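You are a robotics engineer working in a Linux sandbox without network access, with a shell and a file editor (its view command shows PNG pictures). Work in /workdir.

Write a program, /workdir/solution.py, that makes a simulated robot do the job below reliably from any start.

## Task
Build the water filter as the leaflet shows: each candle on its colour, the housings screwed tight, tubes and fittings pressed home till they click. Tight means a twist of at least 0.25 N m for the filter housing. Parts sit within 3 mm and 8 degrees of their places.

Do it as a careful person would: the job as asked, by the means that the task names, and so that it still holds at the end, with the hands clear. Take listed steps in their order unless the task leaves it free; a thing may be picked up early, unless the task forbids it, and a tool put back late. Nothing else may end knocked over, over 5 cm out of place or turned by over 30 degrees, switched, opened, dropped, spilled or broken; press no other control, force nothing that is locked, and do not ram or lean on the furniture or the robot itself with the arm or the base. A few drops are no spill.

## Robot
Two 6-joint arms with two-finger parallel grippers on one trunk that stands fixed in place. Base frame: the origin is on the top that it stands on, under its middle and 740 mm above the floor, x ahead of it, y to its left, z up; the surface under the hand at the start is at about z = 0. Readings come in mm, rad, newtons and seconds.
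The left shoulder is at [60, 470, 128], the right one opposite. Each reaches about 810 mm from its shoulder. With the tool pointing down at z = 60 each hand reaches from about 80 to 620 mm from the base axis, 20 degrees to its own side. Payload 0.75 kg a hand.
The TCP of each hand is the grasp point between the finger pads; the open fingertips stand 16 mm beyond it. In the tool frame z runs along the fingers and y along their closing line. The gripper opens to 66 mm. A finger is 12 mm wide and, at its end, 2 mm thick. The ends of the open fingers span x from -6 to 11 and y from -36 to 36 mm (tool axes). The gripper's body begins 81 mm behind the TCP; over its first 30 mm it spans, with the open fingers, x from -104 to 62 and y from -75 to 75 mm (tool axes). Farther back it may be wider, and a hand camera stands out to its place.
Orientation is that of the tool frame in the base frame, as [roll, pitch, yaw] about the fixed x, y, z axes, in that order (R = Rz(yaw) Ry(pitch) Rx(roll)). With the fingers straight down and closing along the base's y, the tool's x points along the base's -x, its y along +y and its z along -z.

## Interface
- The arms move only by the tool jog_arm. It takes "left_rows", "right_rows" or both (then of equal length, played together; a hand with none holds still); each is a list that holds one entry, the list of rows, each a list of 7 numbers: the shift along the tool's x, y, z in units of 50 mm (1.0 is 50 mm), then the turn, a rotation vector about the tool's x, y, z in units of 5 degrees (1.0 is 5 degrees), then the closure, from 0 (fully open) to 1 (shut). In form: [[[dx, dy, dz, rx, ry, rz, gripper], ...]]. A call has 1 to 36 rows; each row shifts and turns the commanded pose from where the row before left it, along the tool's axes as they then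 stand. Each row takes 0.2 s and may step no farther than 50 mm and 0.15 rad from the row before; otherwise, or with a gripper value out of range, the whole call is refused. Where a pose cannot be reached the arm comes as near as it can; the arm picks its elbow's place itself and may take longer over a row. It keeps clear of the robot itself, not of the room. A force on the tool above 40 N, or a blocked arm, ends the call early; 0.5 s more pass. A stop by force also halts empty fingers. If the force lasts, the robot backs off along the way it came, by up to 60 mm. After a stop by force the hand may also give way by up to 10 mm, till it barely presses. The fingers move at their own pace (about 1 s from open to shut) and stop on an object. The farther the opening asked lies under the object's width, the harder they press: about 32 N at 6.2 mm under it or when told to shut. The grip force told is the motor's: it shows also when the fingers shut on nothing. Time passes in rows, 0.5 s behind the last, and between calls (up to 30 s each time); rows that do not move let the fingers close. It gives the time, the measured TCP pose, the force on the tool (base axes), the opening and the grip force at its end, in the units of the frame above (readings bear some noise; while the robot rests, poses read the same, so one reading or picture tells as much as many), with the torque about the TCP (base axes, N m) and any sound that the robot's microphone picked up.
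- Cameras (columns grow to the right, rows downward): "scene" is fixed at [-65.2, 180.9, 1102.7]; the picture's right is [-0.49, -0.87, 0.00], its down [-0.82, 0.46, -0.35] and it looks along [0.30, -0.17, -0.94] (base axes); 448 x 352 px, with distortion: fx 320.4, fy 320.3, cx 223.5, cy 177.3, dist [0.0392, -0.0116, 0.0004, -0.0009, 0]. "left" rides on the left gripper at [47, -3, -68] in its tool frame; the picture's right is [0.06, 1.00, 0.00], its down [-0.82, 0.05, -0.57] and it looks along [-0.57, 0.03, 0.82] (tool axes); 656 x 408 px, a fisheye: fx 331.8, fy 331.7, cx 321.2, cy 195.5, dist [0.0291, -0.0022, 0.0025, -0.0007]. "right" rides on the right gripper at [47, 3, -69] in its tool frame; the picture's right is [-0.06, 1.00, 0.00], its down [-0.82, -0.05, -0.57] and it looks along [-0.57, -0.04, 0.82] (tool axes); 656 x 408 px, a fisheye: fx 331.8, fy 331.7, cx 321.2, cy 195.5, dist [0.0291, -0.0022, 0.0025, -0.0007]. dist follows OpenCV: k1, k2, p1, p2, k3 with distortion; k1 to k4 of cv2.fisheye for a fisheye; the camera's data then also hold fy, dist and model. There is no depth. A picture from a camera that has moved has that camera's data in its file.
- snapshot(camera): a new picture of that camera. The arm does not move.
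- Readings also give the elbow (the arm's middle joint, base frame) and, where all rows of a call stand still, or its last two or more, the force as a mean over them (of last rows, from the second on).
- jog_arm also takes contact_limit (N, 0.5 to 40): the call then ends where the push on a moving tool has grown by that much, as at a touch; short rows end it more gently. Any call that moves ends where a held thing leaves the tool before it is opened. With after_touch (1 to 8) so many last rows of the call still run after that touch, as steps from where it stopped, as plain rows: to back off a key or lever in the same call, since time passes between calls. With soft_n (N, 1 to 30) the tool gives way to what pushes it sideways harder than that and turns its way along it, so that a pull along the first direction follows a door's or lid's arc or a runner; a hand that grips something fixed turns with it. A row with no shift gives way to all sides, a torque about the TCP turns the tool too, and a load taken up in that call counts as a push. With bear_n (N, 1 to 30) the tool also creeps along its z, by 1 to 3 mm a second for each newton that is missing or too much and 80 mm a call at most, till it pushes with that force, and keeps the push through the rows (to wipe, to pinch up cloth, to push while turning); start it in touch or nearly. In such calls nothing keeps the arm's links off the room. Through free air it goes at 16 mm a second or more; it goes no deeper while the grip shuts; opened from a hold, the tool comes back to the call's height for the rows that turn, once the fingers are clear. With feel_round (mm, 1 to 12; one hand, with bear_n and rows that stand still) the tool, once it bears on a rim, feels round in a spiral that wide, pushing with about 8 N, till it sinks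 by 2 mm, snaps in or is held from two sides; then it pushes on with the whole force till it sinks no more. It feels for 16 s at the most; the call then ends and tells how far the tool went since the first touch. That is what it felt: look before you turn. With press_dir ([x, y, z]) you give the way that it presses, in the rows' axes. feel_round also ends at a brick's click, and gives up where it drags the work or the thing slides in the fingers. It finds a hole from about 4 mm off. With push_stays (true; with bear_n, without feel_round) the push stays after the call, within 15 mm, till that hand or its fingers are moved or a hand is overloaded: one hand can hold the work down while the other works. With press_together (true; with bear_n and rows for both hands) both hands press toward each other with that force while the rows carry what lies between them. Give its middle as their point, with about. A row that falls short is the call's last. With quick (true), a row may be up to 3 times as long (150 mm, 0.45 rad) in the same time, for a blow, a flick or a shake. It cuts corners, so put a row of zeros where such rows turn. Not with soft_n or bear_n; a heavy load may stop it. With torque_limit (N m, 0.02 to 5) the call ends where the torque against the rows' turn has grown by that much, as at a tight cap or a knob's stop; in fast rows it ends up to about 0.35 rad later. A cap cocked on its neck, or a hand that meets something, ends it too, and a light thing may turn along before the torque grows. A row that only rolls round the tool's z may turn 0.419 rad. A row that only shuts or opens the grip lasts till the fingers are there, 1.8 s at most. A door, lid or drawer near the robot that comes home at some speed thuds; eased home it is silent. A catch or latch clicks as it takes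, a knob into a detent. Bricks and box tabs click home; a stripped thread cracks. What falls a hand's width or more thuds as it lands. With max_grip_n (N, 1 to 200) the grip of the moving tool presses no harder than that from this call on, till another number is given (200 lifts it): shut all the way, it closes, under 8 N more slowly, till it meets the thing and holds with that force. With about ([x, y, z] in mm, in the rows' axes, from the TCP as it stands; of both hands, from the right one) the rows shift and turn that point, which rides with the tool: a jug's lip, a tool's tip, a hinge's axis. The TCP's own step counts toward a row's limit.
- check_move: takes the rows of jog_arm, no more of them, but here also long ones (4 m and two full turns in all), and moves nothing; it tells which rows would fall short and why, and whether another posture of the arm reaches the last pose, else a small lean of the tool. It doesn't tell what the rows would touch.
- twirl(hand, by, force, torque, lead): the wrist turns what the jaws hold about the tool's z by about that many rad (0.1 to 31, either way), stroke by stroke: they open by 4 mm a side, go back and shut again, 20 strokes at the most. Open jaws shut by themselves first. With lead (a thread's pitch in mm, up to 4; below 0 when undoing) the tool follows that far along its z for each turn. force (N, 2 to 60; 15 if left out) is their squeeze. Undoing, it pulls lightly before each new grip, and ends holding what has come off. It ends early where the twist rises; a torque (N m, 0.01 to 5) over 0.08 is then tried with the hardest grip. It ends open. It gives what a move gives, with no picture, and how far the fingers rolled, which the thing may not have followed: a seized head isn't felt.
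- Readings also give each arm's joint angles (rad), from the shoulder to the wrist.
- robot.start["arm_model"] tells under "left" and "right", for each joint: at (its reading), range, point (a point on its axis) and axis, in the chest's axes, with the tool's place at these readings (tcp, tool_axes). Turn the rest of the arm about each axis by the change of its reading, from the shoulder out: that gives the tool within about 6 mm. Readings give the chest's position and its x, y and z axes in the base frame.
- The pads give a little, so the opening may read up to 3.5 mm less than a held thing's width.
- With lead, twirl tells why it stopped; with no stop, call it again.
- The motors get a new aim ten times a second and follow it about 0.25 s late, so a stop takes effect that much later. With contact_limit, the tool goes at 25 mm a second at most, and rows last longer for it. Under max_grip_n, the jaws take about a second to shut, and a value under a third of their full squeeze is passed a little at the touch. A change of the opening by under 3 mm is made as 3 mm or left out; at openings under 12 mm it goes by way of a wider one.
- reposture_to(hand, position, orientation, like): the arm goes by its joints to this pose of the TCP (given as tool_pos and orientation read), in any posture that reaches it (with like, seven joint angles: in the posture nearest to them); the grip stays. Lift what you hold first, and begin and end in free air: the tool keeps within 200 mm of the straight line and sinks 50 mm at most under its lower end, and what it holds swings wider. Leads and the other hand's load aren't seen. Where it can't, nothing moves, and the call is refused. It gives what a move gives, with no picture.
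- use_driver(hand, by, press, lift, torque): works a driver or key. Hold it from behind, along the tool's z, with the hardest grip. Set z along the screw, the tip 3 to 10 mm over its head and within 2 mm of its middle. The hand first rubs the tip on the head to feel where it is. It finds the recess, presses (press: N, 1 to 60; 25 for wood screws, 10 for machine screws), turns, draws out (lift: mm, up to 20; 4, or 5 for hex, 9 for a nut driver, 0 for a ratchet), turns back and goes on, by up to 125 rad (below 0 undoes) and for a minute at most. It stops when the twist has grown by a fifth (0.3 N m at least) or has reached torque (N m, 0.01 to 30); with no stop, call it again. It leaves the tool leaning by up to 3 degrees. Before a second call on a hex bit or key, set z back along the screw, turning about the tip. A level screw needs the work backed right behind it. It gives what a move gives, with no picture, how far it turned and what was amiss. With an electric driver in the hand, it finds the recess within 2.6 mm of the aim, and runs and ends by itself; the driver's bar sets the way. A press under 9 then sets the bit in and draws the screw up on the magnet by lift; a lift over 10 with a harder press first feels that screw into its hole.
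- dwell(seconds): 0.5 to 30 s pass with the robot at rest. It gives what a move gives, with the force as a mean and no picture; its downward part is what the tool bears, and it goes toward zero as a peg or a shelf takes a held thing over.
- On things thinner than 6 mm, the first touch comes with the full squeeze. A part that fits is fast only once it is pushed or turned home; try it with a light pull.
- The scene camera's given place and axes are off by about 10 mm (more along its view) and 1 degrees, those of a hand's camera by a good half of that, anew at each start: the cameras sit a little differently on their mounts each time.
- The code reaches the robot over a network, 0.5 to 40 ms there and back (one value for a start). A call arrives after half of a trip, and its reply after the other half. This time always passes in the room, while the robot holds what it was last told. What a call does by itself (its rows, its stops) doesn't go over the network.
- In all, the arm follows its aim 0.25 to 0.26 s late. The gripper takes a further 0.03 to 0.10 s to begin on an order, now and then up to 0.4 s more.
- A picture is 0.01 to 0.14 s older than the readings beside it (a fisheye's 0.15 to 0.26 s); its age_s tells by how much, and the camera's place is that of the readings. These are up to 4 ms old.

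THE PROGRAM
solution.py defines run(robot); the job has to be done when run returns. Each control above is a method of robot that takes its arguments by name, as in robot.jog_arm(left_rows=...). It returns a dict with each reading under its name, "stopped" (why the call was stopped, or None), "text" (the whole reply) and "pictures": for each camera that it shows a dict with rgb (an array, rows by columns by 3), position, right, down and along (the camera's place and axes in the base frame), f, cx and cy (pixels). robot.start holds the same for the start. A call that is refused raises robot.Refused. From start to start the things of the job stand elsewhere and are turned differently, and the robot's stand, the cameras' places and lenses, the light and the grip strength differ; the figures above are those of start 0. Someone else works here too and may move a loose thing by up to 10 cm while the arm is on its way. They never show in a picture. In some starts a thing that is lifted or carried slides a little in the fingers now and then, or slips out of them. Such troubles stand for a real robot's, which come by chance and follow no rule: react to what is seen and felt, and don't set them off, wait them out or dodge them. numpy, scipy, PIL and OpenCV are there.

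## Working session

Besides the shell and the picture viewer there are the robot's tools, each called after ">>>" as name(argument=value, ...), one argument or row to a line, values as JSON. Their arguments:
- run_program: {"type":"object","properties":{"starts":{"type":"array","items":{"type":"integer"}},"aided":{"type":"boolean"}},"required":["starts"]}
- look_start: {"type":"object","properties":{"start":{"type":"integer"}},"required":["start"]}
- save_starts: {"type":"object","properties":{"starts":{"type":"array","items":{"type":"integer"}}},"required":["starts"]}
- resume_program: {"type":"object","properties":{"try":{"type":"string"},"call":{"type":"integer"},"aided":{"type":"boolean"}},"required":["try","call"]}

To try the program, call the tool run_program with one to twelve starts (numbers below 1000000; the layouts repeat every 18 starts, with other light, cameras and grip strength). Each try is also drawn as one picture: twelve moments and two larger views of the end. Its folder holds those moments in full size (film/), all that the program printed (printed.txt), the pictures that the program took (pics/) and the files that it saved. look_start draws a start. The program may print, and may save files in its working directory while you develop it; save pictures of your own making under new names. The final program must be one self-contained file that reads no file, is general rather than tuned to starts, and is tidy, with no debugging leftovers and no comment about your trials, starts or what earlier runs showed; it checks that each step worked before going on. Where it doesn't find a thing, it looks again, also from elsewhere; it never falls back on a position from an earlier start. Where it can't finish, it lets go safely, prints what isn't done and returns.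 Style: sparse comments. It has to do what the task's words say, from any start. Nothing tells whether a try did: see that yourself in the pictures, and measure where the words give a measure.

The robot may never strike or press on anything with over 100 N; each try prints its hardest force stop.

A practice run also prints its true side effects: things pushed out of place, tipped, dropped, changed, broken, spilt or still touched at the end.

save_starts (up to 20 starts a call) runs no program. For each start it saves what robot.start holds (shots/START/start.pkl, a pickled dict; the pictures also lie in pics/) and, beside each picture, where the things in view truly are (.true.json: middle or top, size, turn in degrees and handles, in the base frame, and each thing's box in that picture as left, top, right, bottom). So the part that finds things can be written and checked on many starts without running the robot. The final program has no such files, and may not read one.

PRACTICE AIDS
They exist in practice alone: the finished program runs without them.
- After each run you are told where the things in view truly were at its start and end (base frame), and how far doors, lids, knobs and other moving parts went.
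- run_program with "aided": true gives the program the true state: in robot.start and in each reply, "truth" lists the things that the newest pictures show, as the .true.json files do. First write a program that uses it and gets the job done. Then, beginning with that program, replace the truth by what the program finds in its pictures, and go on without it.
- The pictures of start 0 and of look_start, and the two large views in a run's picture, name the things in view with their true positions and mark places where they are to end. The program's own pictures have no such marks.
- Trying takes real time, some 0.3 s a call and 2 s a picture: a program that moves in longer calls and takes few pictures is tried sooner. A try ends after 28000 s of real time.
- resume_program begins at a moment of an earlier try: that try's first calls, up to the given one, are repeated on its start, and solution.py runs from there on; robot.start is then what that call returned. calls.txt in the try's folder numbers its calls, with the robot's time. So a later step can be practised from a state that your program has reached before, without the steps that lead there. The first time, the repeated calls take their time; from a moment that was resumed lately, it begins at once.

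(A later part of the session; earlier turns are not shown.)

View /workdir/v/a.png

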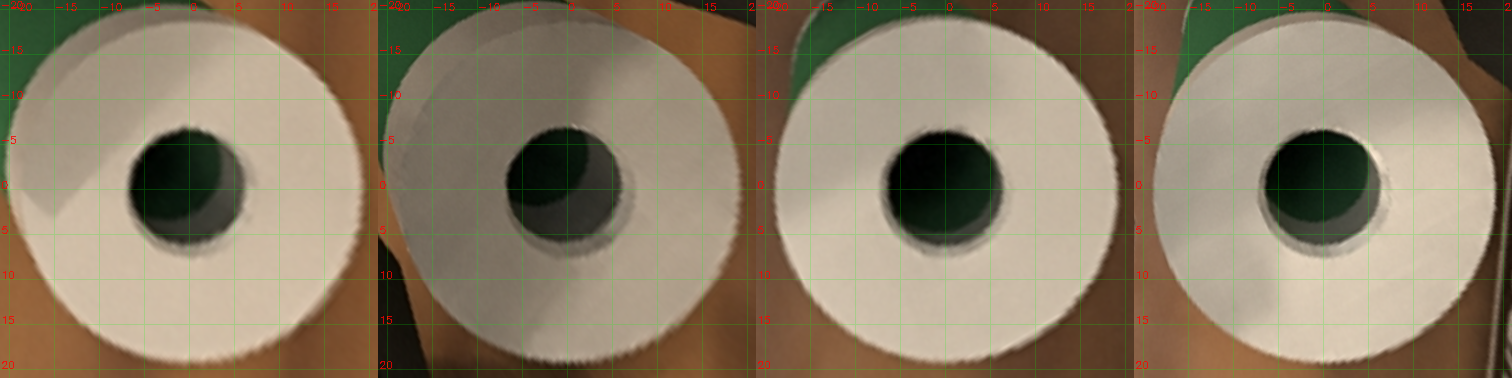

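```bash
cd /workdir && ls && cat build.py && cat exp.py && ls runs | tail -20 && du -sh /workdir
```

```text
F.pkl
G.pkl
T.pkl
a.txt
base.py
build.py
det.py
dev.py
dry.py
ds.py
e1.py
ed.py
ends.py
exp.py
exp2.py
exp_mech.py
exp_prep.py
geo.py
idx.pkl
idx.py
lg.py
mont.py
moved.py
off.py
pics
pm.py
poses.pkl
poses2.pkl
runs
sec.py
sh.py
shape.py
shots
smoke.py
sol.py
solution.py
solution_041.py
src
src_025
src_026
src_040
src_041
start0
t1.py
t10.py
t11.py
t12.py
t13.py
t2.py
t3.py
t4.py
t5.py
t6.py
t7.py
t8.py
t9.py
v
vis.py
import sys,glob,base64
s=''.join(open(f).read() for f in sorted(glob.glob('/workdir/src/*.py')))
clean=''.join(l for l in s.splitlines(True) if not l.strip().startswith('log(') and not l.rstrip().endswith('#dev'))
open('/workdir/sol.py','w').write(s+'\ndef log(*a): pass\ndef nt(*a): pass\ndef dg(*a): pass\ndef noway(*a): pass\nimport sys\n')
if len(sys.argv)==1: s=clean
if len(sys.argv)>1:
    s+=open('/workdir/dev.py').read()
    for f in sys.argv[1:]:
        s+=open(f).read() if f.endswith('.py') else 'STATE = %r\n'%base64.b64encode(open(f,'rb').read())
open('/workdir/solution.py','w').write(s)
def run(robot):
    J=begin(robot); t0=time.time()
    def guard(f,*a):
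        try: f(*a)
        except Exception as e:
            log('FAILED',f.__name__,a[:1],e if isinstance(e,Trouble) else traceback.format_exc())
            try:
                arm=J.busy; J.recover(arm); J.put_back(arm)
            except Exception:
                log(traceback.format_exc())
                if J.loads[arm]: J.let_go(arm)
            return True
    ps=J.persist
    def persist(step,f,n=5):
        n0=J.robot.n
        def limited():
            if J.robot.n>n0+330: raise RuntimeError('too long')
            return step()
        try: ps(limited,f,n)
        except RuntimeError: raise Trouble(f)
    J.persist=persist
    n=sum(p.done for p in J.room.parts)
    for k,(name,place) in enumerate(STEPS):
        if k<n or J.robot.n>1850: continue
        guard(J.clear_way,name,place)
        if guard(J.install,name,place):
            p=max((p for p in J.room.parts if p.name==name and not p.done),key=lambda p:len(p.tried)+p.lost); p.done=True
            if name=='housing' and not p.fitted: J.room.parts.remove(p)
        checkpoint(J)
    guard(J.finish); log('END',J.robot.n,J.robot.t); pickle.dump(CALLS,open('calls.pkl','wb'))

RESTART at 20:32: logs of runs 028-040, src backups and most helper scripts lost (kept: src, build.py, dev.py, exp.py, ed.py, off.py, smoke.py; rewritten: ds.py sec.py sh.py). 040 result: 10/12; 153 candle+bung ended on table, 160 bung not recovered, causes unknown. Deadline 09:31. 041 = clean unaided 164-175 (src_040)
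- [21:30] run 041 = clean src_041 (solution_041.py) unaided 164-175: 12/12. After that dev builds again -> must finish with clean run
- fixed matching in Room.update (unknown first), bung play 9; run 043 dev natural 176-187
041_start168
041_start169
041_start170
041_start171
041_start172
041_start173
041_start174
041_start175
043_start176
043_start177
043_start178
043_start179
043_start180
043_start181
043_start182
043_start183
043_start184
043_start185
043_start186
043_start189
2.2G	/workdir
```

```bash
cd /workdir && wc src/*.py && cat src/f_job.py
```

```text
   402   2304  16753 src/a_vision.py
   256   1868  13849 src/b_kit.py
   220   1288  10693 src/c_arm.py
    94    560   4469 src/d_calib.py
   427   3245  24551 src/e_room.py
   959   6487  52462 src/f_job.py
  2358  15752 122777 total


# ---------------------------------------------------------------- taking parts

# How a part is held. low: height of the lowest fingertip on it; bite: from the fingertips to the middle of the contact;
# draw: the lift that frees it from its stand; leans: the best one first; spots: where the part's axis may lie in the tool.
Hold = namedtuple('Hold', 'low bite width opening draw yaws leans banks rolls spots squeeze ease',
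                  defaults=((0,), (0,), ((3.75, 0),), 200, 14))
ROLLS = 0, 18, -18, 36, -36
ROLLED = [side + roll for side in (0, 180) for roll in ROLLS]
HOLDS = {
    'ring': Hold(-.4, 3, 3.6, 17, 10, (0, 15, -15, 30, -30, 180, 165, -165, 150, -150), (0, 8, -8),
                 spots=((3.75, 26.1), (3.75, -26.1)), squeeze=14, ease=3),
    'candle': Hold(50, 12, 36.5, 56, 10, ROUND, (0, 10, 20, 30, 40)),
    'bung': Hold(10.5, 4, 22.5, 38, 18, ROUND, (0, 15, -15, 25, -25, 35, -35)),
    'housing': Hold(66, 12, 53, 66, 10, ROUND, (0, 8, 16, 24), spots=((1, 0),)),
    'tube': Hold(39, 8, 9, 28, 26, (90, -90), (0, 10, 20, 30, 40), (0, 10, -10, 20, -20)),
    'gauge': Hold(27.5, 7, 39, 56, 26, ROUND, (0, 10, 20, 30, 40)),
    'elbow': Hold(25, 8, 15, 32, 26, (90, -90), (0, 10, 20, 30, 40)),
    'knob': Hold(4, 7, 26, 42, 10, range(-180, 180, 36), (-25, -35, -15, 0, 15, 25, 35), ease=20),
    'spout': Hold(42, 8, 8, 30, 26, (-15, -5, -25), (42, 49), ease=7),
}
PLAY_IN_HAND = {'ring': spread(1, 3), 'tube': spread((1, .5, 1), (1.5, 2, 1.5)), 'spout': spread((3, .4, 3), (1, 4, 1))}
LYING = {
    'candle': [dict(low=low, opening=opening, yaws=ROLLED) for low in (50, 28, 8) for opening in (56, 44)],
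    'housing': [dict(low=low, yaws=ROLLED) for low in (66, 45, 24)],
    'bung': [dict(opening=opening, yaws=ROLLED) for opening in (38, 30)],
    'knob': [dict(opening=opening, yaws=ROLLED) for opening in (42, 34)],
    'gauge': [dict(opening=opening, yaws=ROLLED) for opening in (56, 47)],
    'tube': [dict(low=24, bite=3, width=58.5, opening=66),
             *(dict(low=low, bite=3, opening=opening, rolls=rolls, spots=((3.75, 25), (3.75, -25)), ease=9)
               for low, opening, rolls in ((24, 28, (0,)), (24, 18, ROLLS), (6, 18, ROLLS)))],
    'elbow': [dict(low=26, bite=5, width=30, opening=opening, spots=((3.75, -7 * side),), yaws=(90 - 90 * side,))
              for side in (1, -1) for opening in (48, 38)] + [dict(low=6, bite=3, width=9, opening=18, yaws=ROUND, ease=9)],
    'spout': [dict(opening=opening, yaws=ROLLED, leans=sign * np.array([52, 45, 60, 75, 90, 105, 120]), ease=14)
              for sign in (1, -1) for opening in (30, 21)],
}

# How a part goes in. level: its foot when seated; entry: how far above that it meets its socket; top: where fingertips can
# press it; turns: those at which it fits; sure: how far it has to sink to be in; aside: from where its socket shows well;
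# free: how far above its seat it is let go.
Socket = namedtuple('Socket', 'level entry top clicks turns sure aside free', defaults=(None, False, ROUND, 4.5, (0, 0), 0))
SOCKETS = {
    'ring': Socket(30.8, 14, free=17),
    'candle': Socket(DISC, 12, (0, 11, 75)),
    'bung': Socket(109.8, 9, (0, 0, 18), sure=2),
    'housing': Socket(34, 94, aside=(-45, 0)),
    'tube': Socket(29, 19, (0, 0, 53.5), True, (0, 180)),
    'gauge': Socket(29, 19, (0, 0, 43), True, (0,)),
    'elbow': Socket(29, 19, (0, 0, 41), True, (0,), aside=(20, 6)),
    'knob': Socket(35.5, 11, (0, 0, 19), True),
    'spout': Socket(29, 19, None, True, (0,), aside=(7, -24)),
}
ASKEW = {'gauge': ROUND, 'elbow': (45, -45, 135, -135), 'spout': range(-195, -20, 15)}
PITCH, TURNS, TIGHT = 3., 3., .6

# The leaflet: each part with its place on the head.
STEPS = [(name, shift(x, y, SOCKETS[name.split()[-1]].level) @ turn('z', 180 * (name == 'spout'))) for name, x, y in [
    *((colour + ' candle' if sort == 'candle' else sort, 0, y)
      for sort in ('ring', 'candle', 'bung', 'housing') for colour, y in BOSSES.items()),
    ('tube', NEAR_ROW, -45), ('tube', NEAR_ROW, 45), ('gauge', NEAR_ROW, 120), ('elbow', 0, 147.9),
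    ('spout', 0, -147.9), ('knob', NEAR_ROW, -120)]]


Way = namedtuple('Way', 'effort hold G place')


def faces_right(part, off):
    """Whether a part is turned as the leaflet shows; the dial of a gauge is read only while it stands."""
    turns, unread = SOCKETS[part.sort].turns, part.sort == 'gauge' and part.model is not None
    return turns is ROUND or not unread and any(abs(yaw_of(turn('z', yaw) @ off)) < 6 for yaw in turns)


def seats(part, place):
    """The turns in which a part may enter its socket. A fallen fitting can be stood there askew, to be turned afterwards."""
    turns = [turn('z', yaw) for yaw in (*SOCKETS[part.sort].turns, *(ASKEW.get(part.sort, ()) if part.fallen else ()))]
    return [(0 if faces_right(part, T) else 20 + abs(yaw_of(T)) / 4, place @ T) for T in turns]


def heading_to(arm, point):
    return np.degrees(np.arctan2(*(point - arm.points[1])[1::-1]))


def grasp_pose(hold, yaw, roll, lean, bank, spot):
    slant = np.radians(min(abs(lean), 90))
    height = hold.low + hold.bite * np.cos(slant) + 5 * np.sin(slant)
    return turn('z', yaw) @ hand_at([0, -spot[1], height], roll, lean, bank) @ shift(-spot[0], 0, hold.bite - 15)


def holds_for(part):
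    hold = HOLDS[part.sort]
    if part.sort == 'ring' and part.fallen:
        return [hold._replace(yaws=ROUND, leans=(0, 12, -12), banks=(0, 15, -15, 35, -35), opening=13, ease=6)]
    if part.sort == 'spout' and part.fallen and tilt_of(part.T) < 20:
        return [hold._replace(yaws=range(-30, 211, 15))]
    if not part.fallen or tilt_of(part.T) < 20:
        return [hold]
    leans = (0, *(sign * lean for sign in (1, -1) for lean in (10, 20, 30, 35, 40, 45, 50, 60, 75, 90, 105, 120, 130, 140)))
    level = hold._replace(yaws=(0, 180), leans=leans, banks=(0,))
    holds = [level._replace(**change) for change in LYING[part.sort]]
    if tilt_of(part.T) > 160:
        low = min(hold.low, FALLEN[part.name].middle - 5)
        return [holds[0]._replace(yaws=range(-180, 180, 18), leans=(*leans, 160, -160, 180), low=low)]
    return holds + [hold] if tilt_of(part.T) < 45 else holds


def grasps(part, hold):
    """The tool's poses on a part, each with a penalty for its slant and for how much the ground shortens its bite."""
    for bank, lean, spot, roll, yaw in product(hold.banks, hold.leans, hold.spots, hold.rolls, hold.yaws):
        G, short = grasp_pose(hold, yaw, roll, lean, bank, spot), 0.
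        A = part.T @ G
        if A[2, 2] > -.55:
            continue
        if part.fallen:
            tips = apply(A, list(product((-1.2, 8.7), (-hold.opening / 2, hold.opening / 2), [15])))
            short = max(max(part.lowest(part.T), 0) + .3 - tips[:, 2].min(), 0) / -A[2, 2]
        if short < hold.bite + 1:
            slant = min(((lean - hold.leans[0]) / hold.ease) ** 2, 15) + (bank / 10) ** 2 + abs(roll) / 3 + (2 * short / hold.bite) ** 2
            yield G @ shift(z=-short), slant + (30 * A[2, 1] ** 2 + 20 / (hold.opening - hold.width) if part.fallen else 0)


def shoves(room, part, way):
    """Poses from which the shut fingertips meet a part when they go this way, each with a penalty for its slant and its offset."""
    heading, middle, body = np.degrees(np.arctan2(way[1], way[0])), part.middle(part.T)[:3, 3], np.array(part.kind.posts, float)
    for offset in (0, 8, -8, 16, -16):
        line = apply(upright(middle, heading), [(ahead, offset, 0) for ahead in range(-120, 60, 3)])
        grounds = np.maximum(room.ground[cells_under(line)], part.lowest(part.T))
        for k in range(1, len(line) - 6):
            tips = line[k:k + 6] * [1, 1, 0] + (grounds[k - 1:k + 4].max() + 3.5) * UP
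            gaps = post_gaps(apply(inv(part.T), tips), body)
            if gaps[:4].min() > 0 >= gaps[4] and gaps[0] > 6:
                for yaw, lean in product(range(0, 360, 30), (0, 20, -20)):
                    yield hand_at(tips[0] - 1.5 * UP, heading + yaw, lean) @ shift(-3.75, 0, -15), (offset / 4) ** 2 + (lean / 10) ** 2


def hardships(room, arm, part, ways):
    """How hard it would be to take a fallen part from above, were it shifted in each of these ways."""
    takes = [(part.T @ G, hold.opening) for hold in holds_for(part) for G, _ in grasps(part, hold) if (part.T @ G)[2, 2] < -.9]
    takes, posts = [(A, hand_points(opening)) for A, opening in takes[::len(takes) // 12 + 1]], room.posts(part)
    for way in ways:
        least = 900
        for A, hand in takes:
            least = min(least, cost(room, arm, [pose(p=way) @ A], hand, posts, least, True))
        yield least + np.linalg.norm(way) / 5


def plan_shove(room, arm, part, bound):
    """The best push that leaves a fallen part easier to take: the pose to begin from and the way to go; None if there is none."""
    posts, shut, ways, best = room.posts(part), hand_points(0), list(room.free_ways(part)), None
    for effort, way in sorted(zip(hardships(room, arm, part, ways), ways), key=lambda scored: scored[0])[:40]:
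        way = unit(way) * min(np.linalg.norm(way) + 10, 55)
        for T, penalty in shoves(room, part, way) if effort < bound else ():
            stops = [pose(p=share * way) @ T for share in (0, .3, .6, 1)] + [T @ shift(z=-45)]
            total = effort + penalty + 3 * cost(room, arm, stops, shut, posts, (bound - effort - penalty) / 3, True)
            if total < bound:
                bound, best = total, (T, way)
    log(' shove', bound, best and best[1])
    return best


class Job:
    def __init__(self, robot):
        self.robot = robot
        self.right, self.left = Arm(robot, 'right'), Arm(robot, 'left')
        self.room = Room([self.right, self.left])
        self.loads = {self.right: None, self.left: None}
        self.busy = self.right

    def carry(self, arm):
        """Takes the held part over its socket. The spout stays higher till it is seen, as it can slide far in the fingers."""
        part = self.loads[arm]
        T = shift(z=SOCKETS[part.sort].entry + 18) @ self.room.head @ part.place @ inv(part.hold)
        travel(self.room, arm, raised(arm, T, T[2, 3] + 20) if part.sort == 'spout' else T, part)
        if part.sort == 'spout':
            self.see_hold(arm, arm.look())

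    def park(self, arm):
        if self.loads[arm]:
            self.carry(arm)
        else:
            travel(self.room, arm, hand_at([280, np.sign(arm.points[0, 1]) * 400, 260]))

    def use(self, arm):
        if self.busy is not arm:
            self.park(self.busy)
        self.busy = arm

    def prepare(self):
        room, right, left = self.room, self.right, self.left
        left.unbend(hand_at([280, 400, 280]))
        right.unbend(hand_at([280, -400, 280]))
        left.move(hand_at([280, 400, 280]))
        room.head = calibrate(right)
        right.closure, pictures = 0., []
        for spot, yaw, lean in (((160, -200, 235), 85, -12), ((330, -60, 225), 20, 12), ((350, -280, 230), 0, 15),
                                ((400, -420, 230), 0, 10), ((270, -400, 230), -85, 12), ((175, -343, 220), -90, 23)):
            right.move(hand_at(spot, yaw, lean), wait=1)
            pictures.append(right.look())
        right.move(hand_at([280, -400, 260]))
        room.wall = find_border(pictures[4:], -90, 450, 1000)[0]
        leaflet, length = find_border(pictures[1:4], 0, room.head[0, 3] + 70, LEAFLET + 15)
        room.leaflet = None if leaflet is None else (leaflet, max(LEAFLET - length / 2, length / 2))
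        calibrate(left, room.head)
        left.closure = 0.
        for spot, yaw, lean in (((340, 200, 225), -60, 5), ((170, 180, 225), -60, 5)):
            left.move(hand_at(spot, yaw, lean), wait=1)
            pictures.append(left.look())
        left.move(hand_at([280, 400, 260]))
        for picture in pictures:
            room.update(picture)
        room.map_ground(pictures)
        for part in room.parts:
            if part.sort in TALL and part.T is None:
                with suppress(Trouble):
                    self.find(right, part)
        return True

    def plan(self, arm, part, places, to_table=False):
        """The best way to hold a part so that it can go to one of some places, each given with a penalty."""
        room, socket, posts, starts, ways, costs, bound = self.room, SOCKETS[part.sort], self.room.posts(part), [], [], {}, 400
        for hold in holds_for(part):
            wide, narrow = hand_points(hold.opening), hand_points(min(hold.width + 10, OPEN))
            for G, effort in grasps(part, hold):
                A = part.T @ G
                if to_table or G[2, 2] < -.6 and (hold.low > socket.entry or part.sort not in IN_TRAY):
                    effort += 15 * sum(np.abs(to_vec(inv(A) @ T) / spread(8, 12)).max() < 1 for T in part.tried)
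                    stops = [A, A @ shift(z=-50), part.slide @ A, shift(z=hold.draw + 15) @ part.slide @ A]
                    starts.append((effort + cost(room, arm, stops, wide, posts, bound - effort, part.fallen), hold, G, narrow))
        for effort, hold, G, hand in sorted(starts, key=lambda start: start[0]):
            for penalty, place in places:
                B = shift(z=socket.free) @ room.head @ place @ G
                key = (hold.width, *B[:3].round(2).flat)
                if effort + penalty < bound and B[2, 2] < -.6:
                    if key not in costs:
                        stops = [B, B @ shift(z=-40), shift(z=35 if to_table else socket.entry + 18) @ B]
                        costs[key] = cost(room, arm, stops, hand, posts, bound - effort, to_table)
                    ways.append(Way(effort + penalty + costs[key], hold, G, place))
                    bound = min(bound, ways[-1].effort + 10)
        ways = {id(way.G): way for way in sorted(ways, key=lambda way: -way.effort)}.values()
        for way in sorted(ways, key=lambda way: way.effort)[:15]:
            if way.effort < bound and arm.may_go(part.T @ way.G) and arm.may_go(part.slide @ part.T @ way.G):
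                return way
        return Way(np.inf, None, None, None)

    def look_at(self, arm, spot, *how, **more):
        """A picture of a spot, or none if the arm cannot get to see it."""
        arm.closure = 0.
        way = route(self.room, arm, vantage(self.room, arm, spot, *how, **more))
        if way is None:
            return []
        follow(arm, way)
        return [arm.look()]

    def search(self, arm, part):
        """Pictures of where a part or its like was last seen, then of the places round there, then of the whole table."""
        known = [other.T[:2, 3] for other in [part] + self.room.parts
                 if other.sort == part.sort and other.T is not None and not other.fitted]
        last = known[0] if known else self.room.head[:2, 3]
        spots = sorted(product((430, 290, 150), range(-540, 200, 140)), key=lambda spot: np.linalg.norm(spot - last))
< truncated lines 267-666 >
... or else by how it looks."""
        room, socket = self.room, SOCKETS[part.sort]
        arm.back_off(80 if part.sort == 'spout' else 40)
        part.T = room.head @ part.place
        if socket.clicks and 'snap' in arm.heard:
            log(' AFTER snap', self.robot.n, nt(self, part, part.T))
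            return True
        if part.sort == 'ring':
            arm.move(pose(p=(part.T - arm.tool)[:3, 3] * [1, 1, 0]) @ arm.tool)
        arm.grip(OPEN)
        picture = arm.look()
        head = self.see_head(picture, part)
        screens = room.screens(part) + (list(posts_at(head, HEAD_POSTS)) if part.sort == 'ring' else [])
        nudges = [shift(z=6), shift(z=12), *around(4)]
        found = refine(picture.behind(screens), part.kind.model, head @ part.place, spread(3, 4), nudges=nudges, enough=.5)
        off = inv(head @ part.place) @ found.T
        log(' AFTER', part.sort, self.robot.n, dg(off), found.hits, found.tried, nt(self, part, found.T), arm.heard)
        if part.sort == 'housing':
            room.move_head(head)
        part.T = room.head @ part.place @ off
        there = found.hits > .35 * found.tried and np.hypot(*off[:2, 3]) < 4
        part.fitted = there or part.sort == 'housing'
        part.lost = not part.fitted
        height, tilt = {'ring': (1.7, 4), 'bung': (1., 6)}.get(part.sort, (2., 6))
        return there and off[2, 3] < height + leeway and tilt_of(off) < tilt and not socket.clicks

    def poise(self, arm, part, poses):
        """Brings the shut fingers over the best of some poses; returns that pose as seen from there."""
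        posts, hand = self.room.posts(part), hand_points(0)
        T = min(poses, key=lambda T: (tilt_of(T @ DOWN) / 5) ** 2 + cost(self.room, arm, [T, shift(z=25) @ T], hand, posts))
        arm.closure = .5
        travel(self.room, arm, shift(z=25) @ T)
        T = inv(self.room.head) @ T
        T = self.see_head(arm.look(), part) @ T
        arm.grip(0, max_grip_n=200)
        return T

    def tamp(self, arm, part):
        """Presses a part that stands too high home with the fingertips."""
        socket, seat = SOCKETS[part.sort], self.room.head @ part.place
        top = apply(seat, socket.top)
        T = self.poise(arm, part, [hand_at(top, yaw_of(seat) + yaw, lean) @ shift(-3.75, 0, -15)
                                   for yaw in HOLDS[part.sort].yaws for lean in (0, 10, 20)])
        arm.settle(pose(p=apply(part.T, socket.top) - top + 4 * UP) @ T, within=.7)
        arm.move(T, stride=3)
        foot = apply(inv(T), seat[:3, 3])
        for force in (10, 17, 24, 30, 34, 36) if socket.clicks else (10, 17, 24, 30):
            if 'snap' not in arm.heard and arm.tool[2, 3] > T[2, 3] - 4:
                arm.bear(force * unit(seat[:3, 3] - top), foot)
                log(' tamp', force, dg(inv(T) @ arm.tool), arm.force, arm.heard, nt(self, part, seat))
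        arm.bear(-2 * UP, foot)

    def nudge(self, arm, part):
        """Strokes the high side of a ring that hangs askew outward and down over its boss."""
        out, middle = -unit(part.T[:3, 2] * [1, 1, 0]), (self.room.head @ part.place)[:3, 3] * [1, 1, 0]
        heading = np.degrees(np.arctan2(out[1], out[0]))
        T = self.poise(arm, part, [hand_at(middle + 22.5 * out + 55 * UP, heading + back + yaw) @ shift(edge, 0, -15)
                                   for back, edge in ((0, -8.7), (180, 1.2)) for yaw in (0, 25, -25)])
        arm.settle(T, within=.7, height=1.5)
        sunk = 8.5
        for outward in (1, 2.7, 3.5):
            arm.move(pose(p=outward * out - max(min(sunk + 1.5, 11.5), sunk) * UP) @ T, stride=3)
            sunk = T[2, 3] - arm.tool[2, 3]
            log(' nudge', dg(inv(T) @ arm.tool), arm.force, nt(self, part, T))
        if sunk > 9.3:
            arm.bear(0 * UP, [3.75, 0, 15])
            arm.settle(pose(p=2.8 * out - 7.5 * UP) @ T, within=.7, height=1.5, tries=4)
            arm.move(pose(p=3.8 * out - 17 * UP) @ T, stride=3)
            log(' nudge', dg(inv(T) @ arm.tool), arm.force, nt(self, part, T))

    def fetch(self, arm, part, place):
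        """Gets a part into the hand, fit to go to its place; tells whether that needs no further step."""
        if part.lost:
            if part.hold is not None:
                self.lay_down(arm, part)
            if not (part.sort == 'spout' and self.spout_stands(arm, part, place)):
                self.find_fallen(arm, part, place)
            return False
        if part.sort == 'spout' and not part.fallen:
            self.present_spout(part, place)
        elif not part.fallen:
            self.find(arm, part)
        part.lost = part.fallen or len(part.tried) > 1 + (part.sort == 'spout')
        way = direct = self.plan(arm, part, seats(part, place))
        if part.fallen and direct.effort > 60 + 50 * part.relays:
            relay = self.plan(arm, part, self.rests(arm, part), True)
            log(' relay?', direct.effort, relay.effort)
            way = relay if relay.effort < direct.effort + 10 else direct
        if part.fallen and way.effort + 20 * len(part.tried) > 115 and self.make_room(arm, part):
            return False
        self.take(arm, part, way)
        part.lost = way is not direct
        return way is direct

    def attempt(self, arm, part, place):
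        """One step toward fitting a part, from wherever it is now; tells whether it is home."""
        part.fitted &= part.sort != 'spout'
        if part.fitted and part.sort != 'housing':
            (self.nudge if part.sort == 'ring' else self.tamp)(arm, part)
            home = self.inspect(arm, part, .9 * (part.sort != 'ring'))
            part.fitted &= home or not SOCKETS[part.sort].clicks
            return home
        if (part.lost or part.hold is None and not part.fitted) and not self.fetch(arm, part, place):
            return False
        seat = self.room.head @ place
        if part.sort == 'ring':
            self.hook(arm, part)
        elif part.sort != 'housing':
            seat = self.enter(arm, part)
            if not faces_right(part, inv(place) @ part.place):
                self.let_go(arm)
                part.lies(shift(z=1) @ seat)
                part.lost = part.sort != 'spout'
                self.recover(arm)
                return False
            self.press(arm, part, seat)
        elif not part.fitted:
            seat = self.cover(arm, part)
        else:
            arm.closure = 0.
            travel(self.room, arm, hand_at(apply(seat, [0, 0, 135]), heading_to(arm, seat[:3, 3])))
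        if not part.fitted:
            self.let_go(arm)
            part.fitted, part.fallen, part.model = True, False, None
        if part.sort == 'housing':
            self.screw(arm, seat)
        return self.inspect(arm, part)

    def recover(self, arm):
        """Gets the hand out of the work after a mishap."""
        part = self.loads[arm]
        if part:
            arm.jog(arm.still(3))
            part.mishaps += 1
            part.lost |= part.mishaps > 1
            if not self.holds(arm):
                part.T, part.hold, self.loads[arm] = arm.tool @ part.hold, None, None
                part.lost |= np.linalg.norm((part.T - part.source)[:3, 3]) > 8
        if not self.loads[arm] and arm.tool[2, 3] < 150:
            arm.grip(min(arm.width + 10, OPEN))
            arm.back_off(30)
        if arm.tool[2, 3] < 215:
            arm.move(raised(arm, arm.tool, min(arm.tool[2, 3] + 110, 225)), stride=15)

    def put_back(self, arm):
        """Returns a held part to where it was taken from, or else lays it on the table."""
        part = self.loads[arm]
        if not part:
            return
        home, draw = part.source @ inv(part.hold), HOLDS[part.sort].draw
        way = route(self.room, arm, shift(z=draw + 15) @ home, part)
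        if part.fallen or way is None or arm.joints_for(home) is None:
            return self.lay_down(arm, part)
        follow(arm, way)
        arm.settle(shift(z=draw) @ home, part.hold[:3, 3])
        arm.move(home, stride=4, contact_limit=25)
        self.let_go(arm)
        self.recover(arm)

    def persist(self, step, failure, tries=5):
        """Repeats a step till it tells that it has worked, unless the arm keeps running into something."""
        self.right.stops = self.left.stops = 0
        for _ in range(tries):
            if self.busy.stops > 6:
                break
            try:
                if self.room.head_lost:
                    self.find_head_again(self.busy)
                if step():
                    return
            except (Trouble, self.robot.Refused):
                log(' TROUBLE', self.robot.n, sys.exc_info()[1])
                with suppress(Trouble):
                    self.recover(self.busy)
        raise Trouble(failure)

    def choose_arm(self, part, place):
        either = part.lost or part.fallen if part.sort == 'spout' else part.sort in IN_TRAY
        arms = [self.left, self.right] if either else [self.right]
        arms = [arm for arm in arms if self.loads[arm] is (None if part.hold is None else part)]
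        if len(arms) > 1 and part.T is not None:
            arms.sort(key=lambda arm: arm is not self.busy if part.fitted else np.linalg.norm(part.T[:3, 3] - arm.points[1]))
            if not (part.fitted or part.lost):
                arms.sort(key=lambda arm: self.plan(arm, part, seats(part, place)).effort)
        self.use(arms[0])
        return arms[0]

    def install(self, name, place):
        parts = [part for part in self.room.parts if part.name == name and not part.done]
        if name != 'bung':
            parts.sort(key=lambda part: np.inf if part.T is None else np.linalg.norm(part.T[:3, 3] - self.right.points[1]))
        part, self.right.heard, self.left.heard = parts[0], '', ''
        log('=====', part.name, self.robot.n, self.robot.t)
        self.persist(lambda: self.attempt(self.choose_arm(part, place), part, place), 'the %s could not be fitted' % name, 32)
        part.done = True

    def clear_way(self, name, place):
        if name == 'bung' and place[1, 3] > 0:
            self.persist(self.free_bungs, 'the bungs cannot be reached')
        if name == 'elbow':
            self.persist(self.fetch_spout, 'the spout cannot be taken', 20)

    def free_bungs(self):
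        """Slides the strip of bungs out of the corner beside the plinth; it is slid back with the last of them."""
        arm, parts = self.right, self.room.parts
        bungs = [part for part in parts if part.name == 'bung']
        places = seats(bungs[0], shift(z=SOCKETS['bung'].level))
        log('===== slide', self.robot.n)
        self.use(arm)
        for bung in bungs:
            if bung.T is None:
                self.find(arm, bung)
        bungs.sort(key=lambda bung: bung.T[0, 3])
        parts[:] = bungs + [part for part in parts if part not in bungs]
        self.find(arm, bungs[1])
        stands, way, efforts = [bung.T for bung in bungs], unit((bungs[2].T - bungs[0].T)[:3, 3] * [1, 1, 0]), {}
        for distance in range(0, 121, 20):
            for bung, T in zip(bungs, stands):
                bung.T = pose(p=distance * way) @ T
            efforts[distance] = self.plan(arm, bungs[0], places).effort + distance / 8 + 8 * (distance > 0)
            if efforts[distance] < 20 + distance / 8:
                break
        for bung, T in zip(bungs, stands):
            bung.T = T
        slide = pose(p=min(efforts, key=efforts.get) * way)
        log(' efforts', efforts)
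        if slide[:3, 3].any():
            bungs[2].slide = slide
            self.grasp(arm, bungs[2], self.plan(arm, bungs[2], places))
            self.let_go(arm)
            bungs[2].slide = inv(slide)
            for bung in bungs[:2]:
                bung.T = slide @ bung.T
        return True

    def fetch_spout(self):
        """The spout stands in the way of the elbow, so it is taken up before its turn."""
        spout, place = self.room.parts[-1], dict(STEPS)['spout']
        log('===== fetch spout', self.robot.n)
        if (spout.lost or spout.hold is None) and not self.fetch(self.choose_arm(spout, place), spout, place):
            return False
        self.use(self.left)
        return True

    def present_spout(self, spout, place):
        """The left hand turns the spout in its tray, so that the right hand can take it the way round that it needs."""
        left, right = self.left, self.right
        self.use(right if spout.moved and spout.T[1, 3] < 0 else left)
        if spout.moved:
            self.see_spout(self.busy, spout)
        else:
            self.find(left, next(part for part in self.room.parts if part.name == 'elbow'))
        stand, toward, efforts = spout.T, unit((right.points[1] - spout.T[:3, 3]) * [1, 1, 0]), {}

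        def turned(T, angle, distance):
            return upright(T[:3, 3] + distance * toward, angle) @ pose(T[:3, :3])

        for angle, distance in product((0, 25, 45, 65), (0, 15, 30)) if stand[1, 3] > 0 else [(0, 0)]:
            spout.T = turned(stand, angle, distance)
            efforts[angle, distance] = self.plan(right, spout, [(0, place)]).effort + angle / 15 + distance / 3 + 3 * (angle + distance > 0)
        spout.T = stand
        for change in np.array(sorted(efforts, key=efforts.get)):
            log(' turn spout', *change)
            if not change.any():
                break
            way = self.plan(left, spout, [(0, inv(self.room.head) @ turned(stand, *change))])
            if way.hold:
                self.use(left)
                self.grasp(left, spout, way)
                left.reach(*(shift(z=2) @ turned(spout.T, *share * change) @ inv(spout.hold) for share in np.linspace(0, 1, 15)))
                left.reach(shift(z=-2) @ left.tool)
                self.check_hold(left)
                self.let_go(left)
                left.back_off(80)
                self.see_spout(left, spout)
                break
        self.use(right)

    def finish(self):
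        """Puts back whatever is still held and takes both hands clear of the work."""
        for arm in sorted(self.loads, key=lambda arm: arm is not self.busy):
            for step in (self.recover, self.put_back, self.park):
                try:
                    step(arm)
                except (Trouble, self.robot.Refused) as trouble:
                    print('While clearing away:', trouble)


def run(robot):
    job, left_to_do = Job(robot), list(STEPS)
    try:
        job.persist(job.prepare, 'the work place cannot be made out', 3)
        while left_to_do:
            job.clear_way(*left_to_do[0])
            job.install(*left_to_do[0])
            left_to_do.pop(0)
        print('The water filter is built.')
    except (Trouble, robot.Refused) as trouble:
        print('Stopped: %s. Not fitted: %s.' % (trouble, ', '.join(name for name, _ in left_to_do)))
    if job.room.head is not None:
        job.finish()
```

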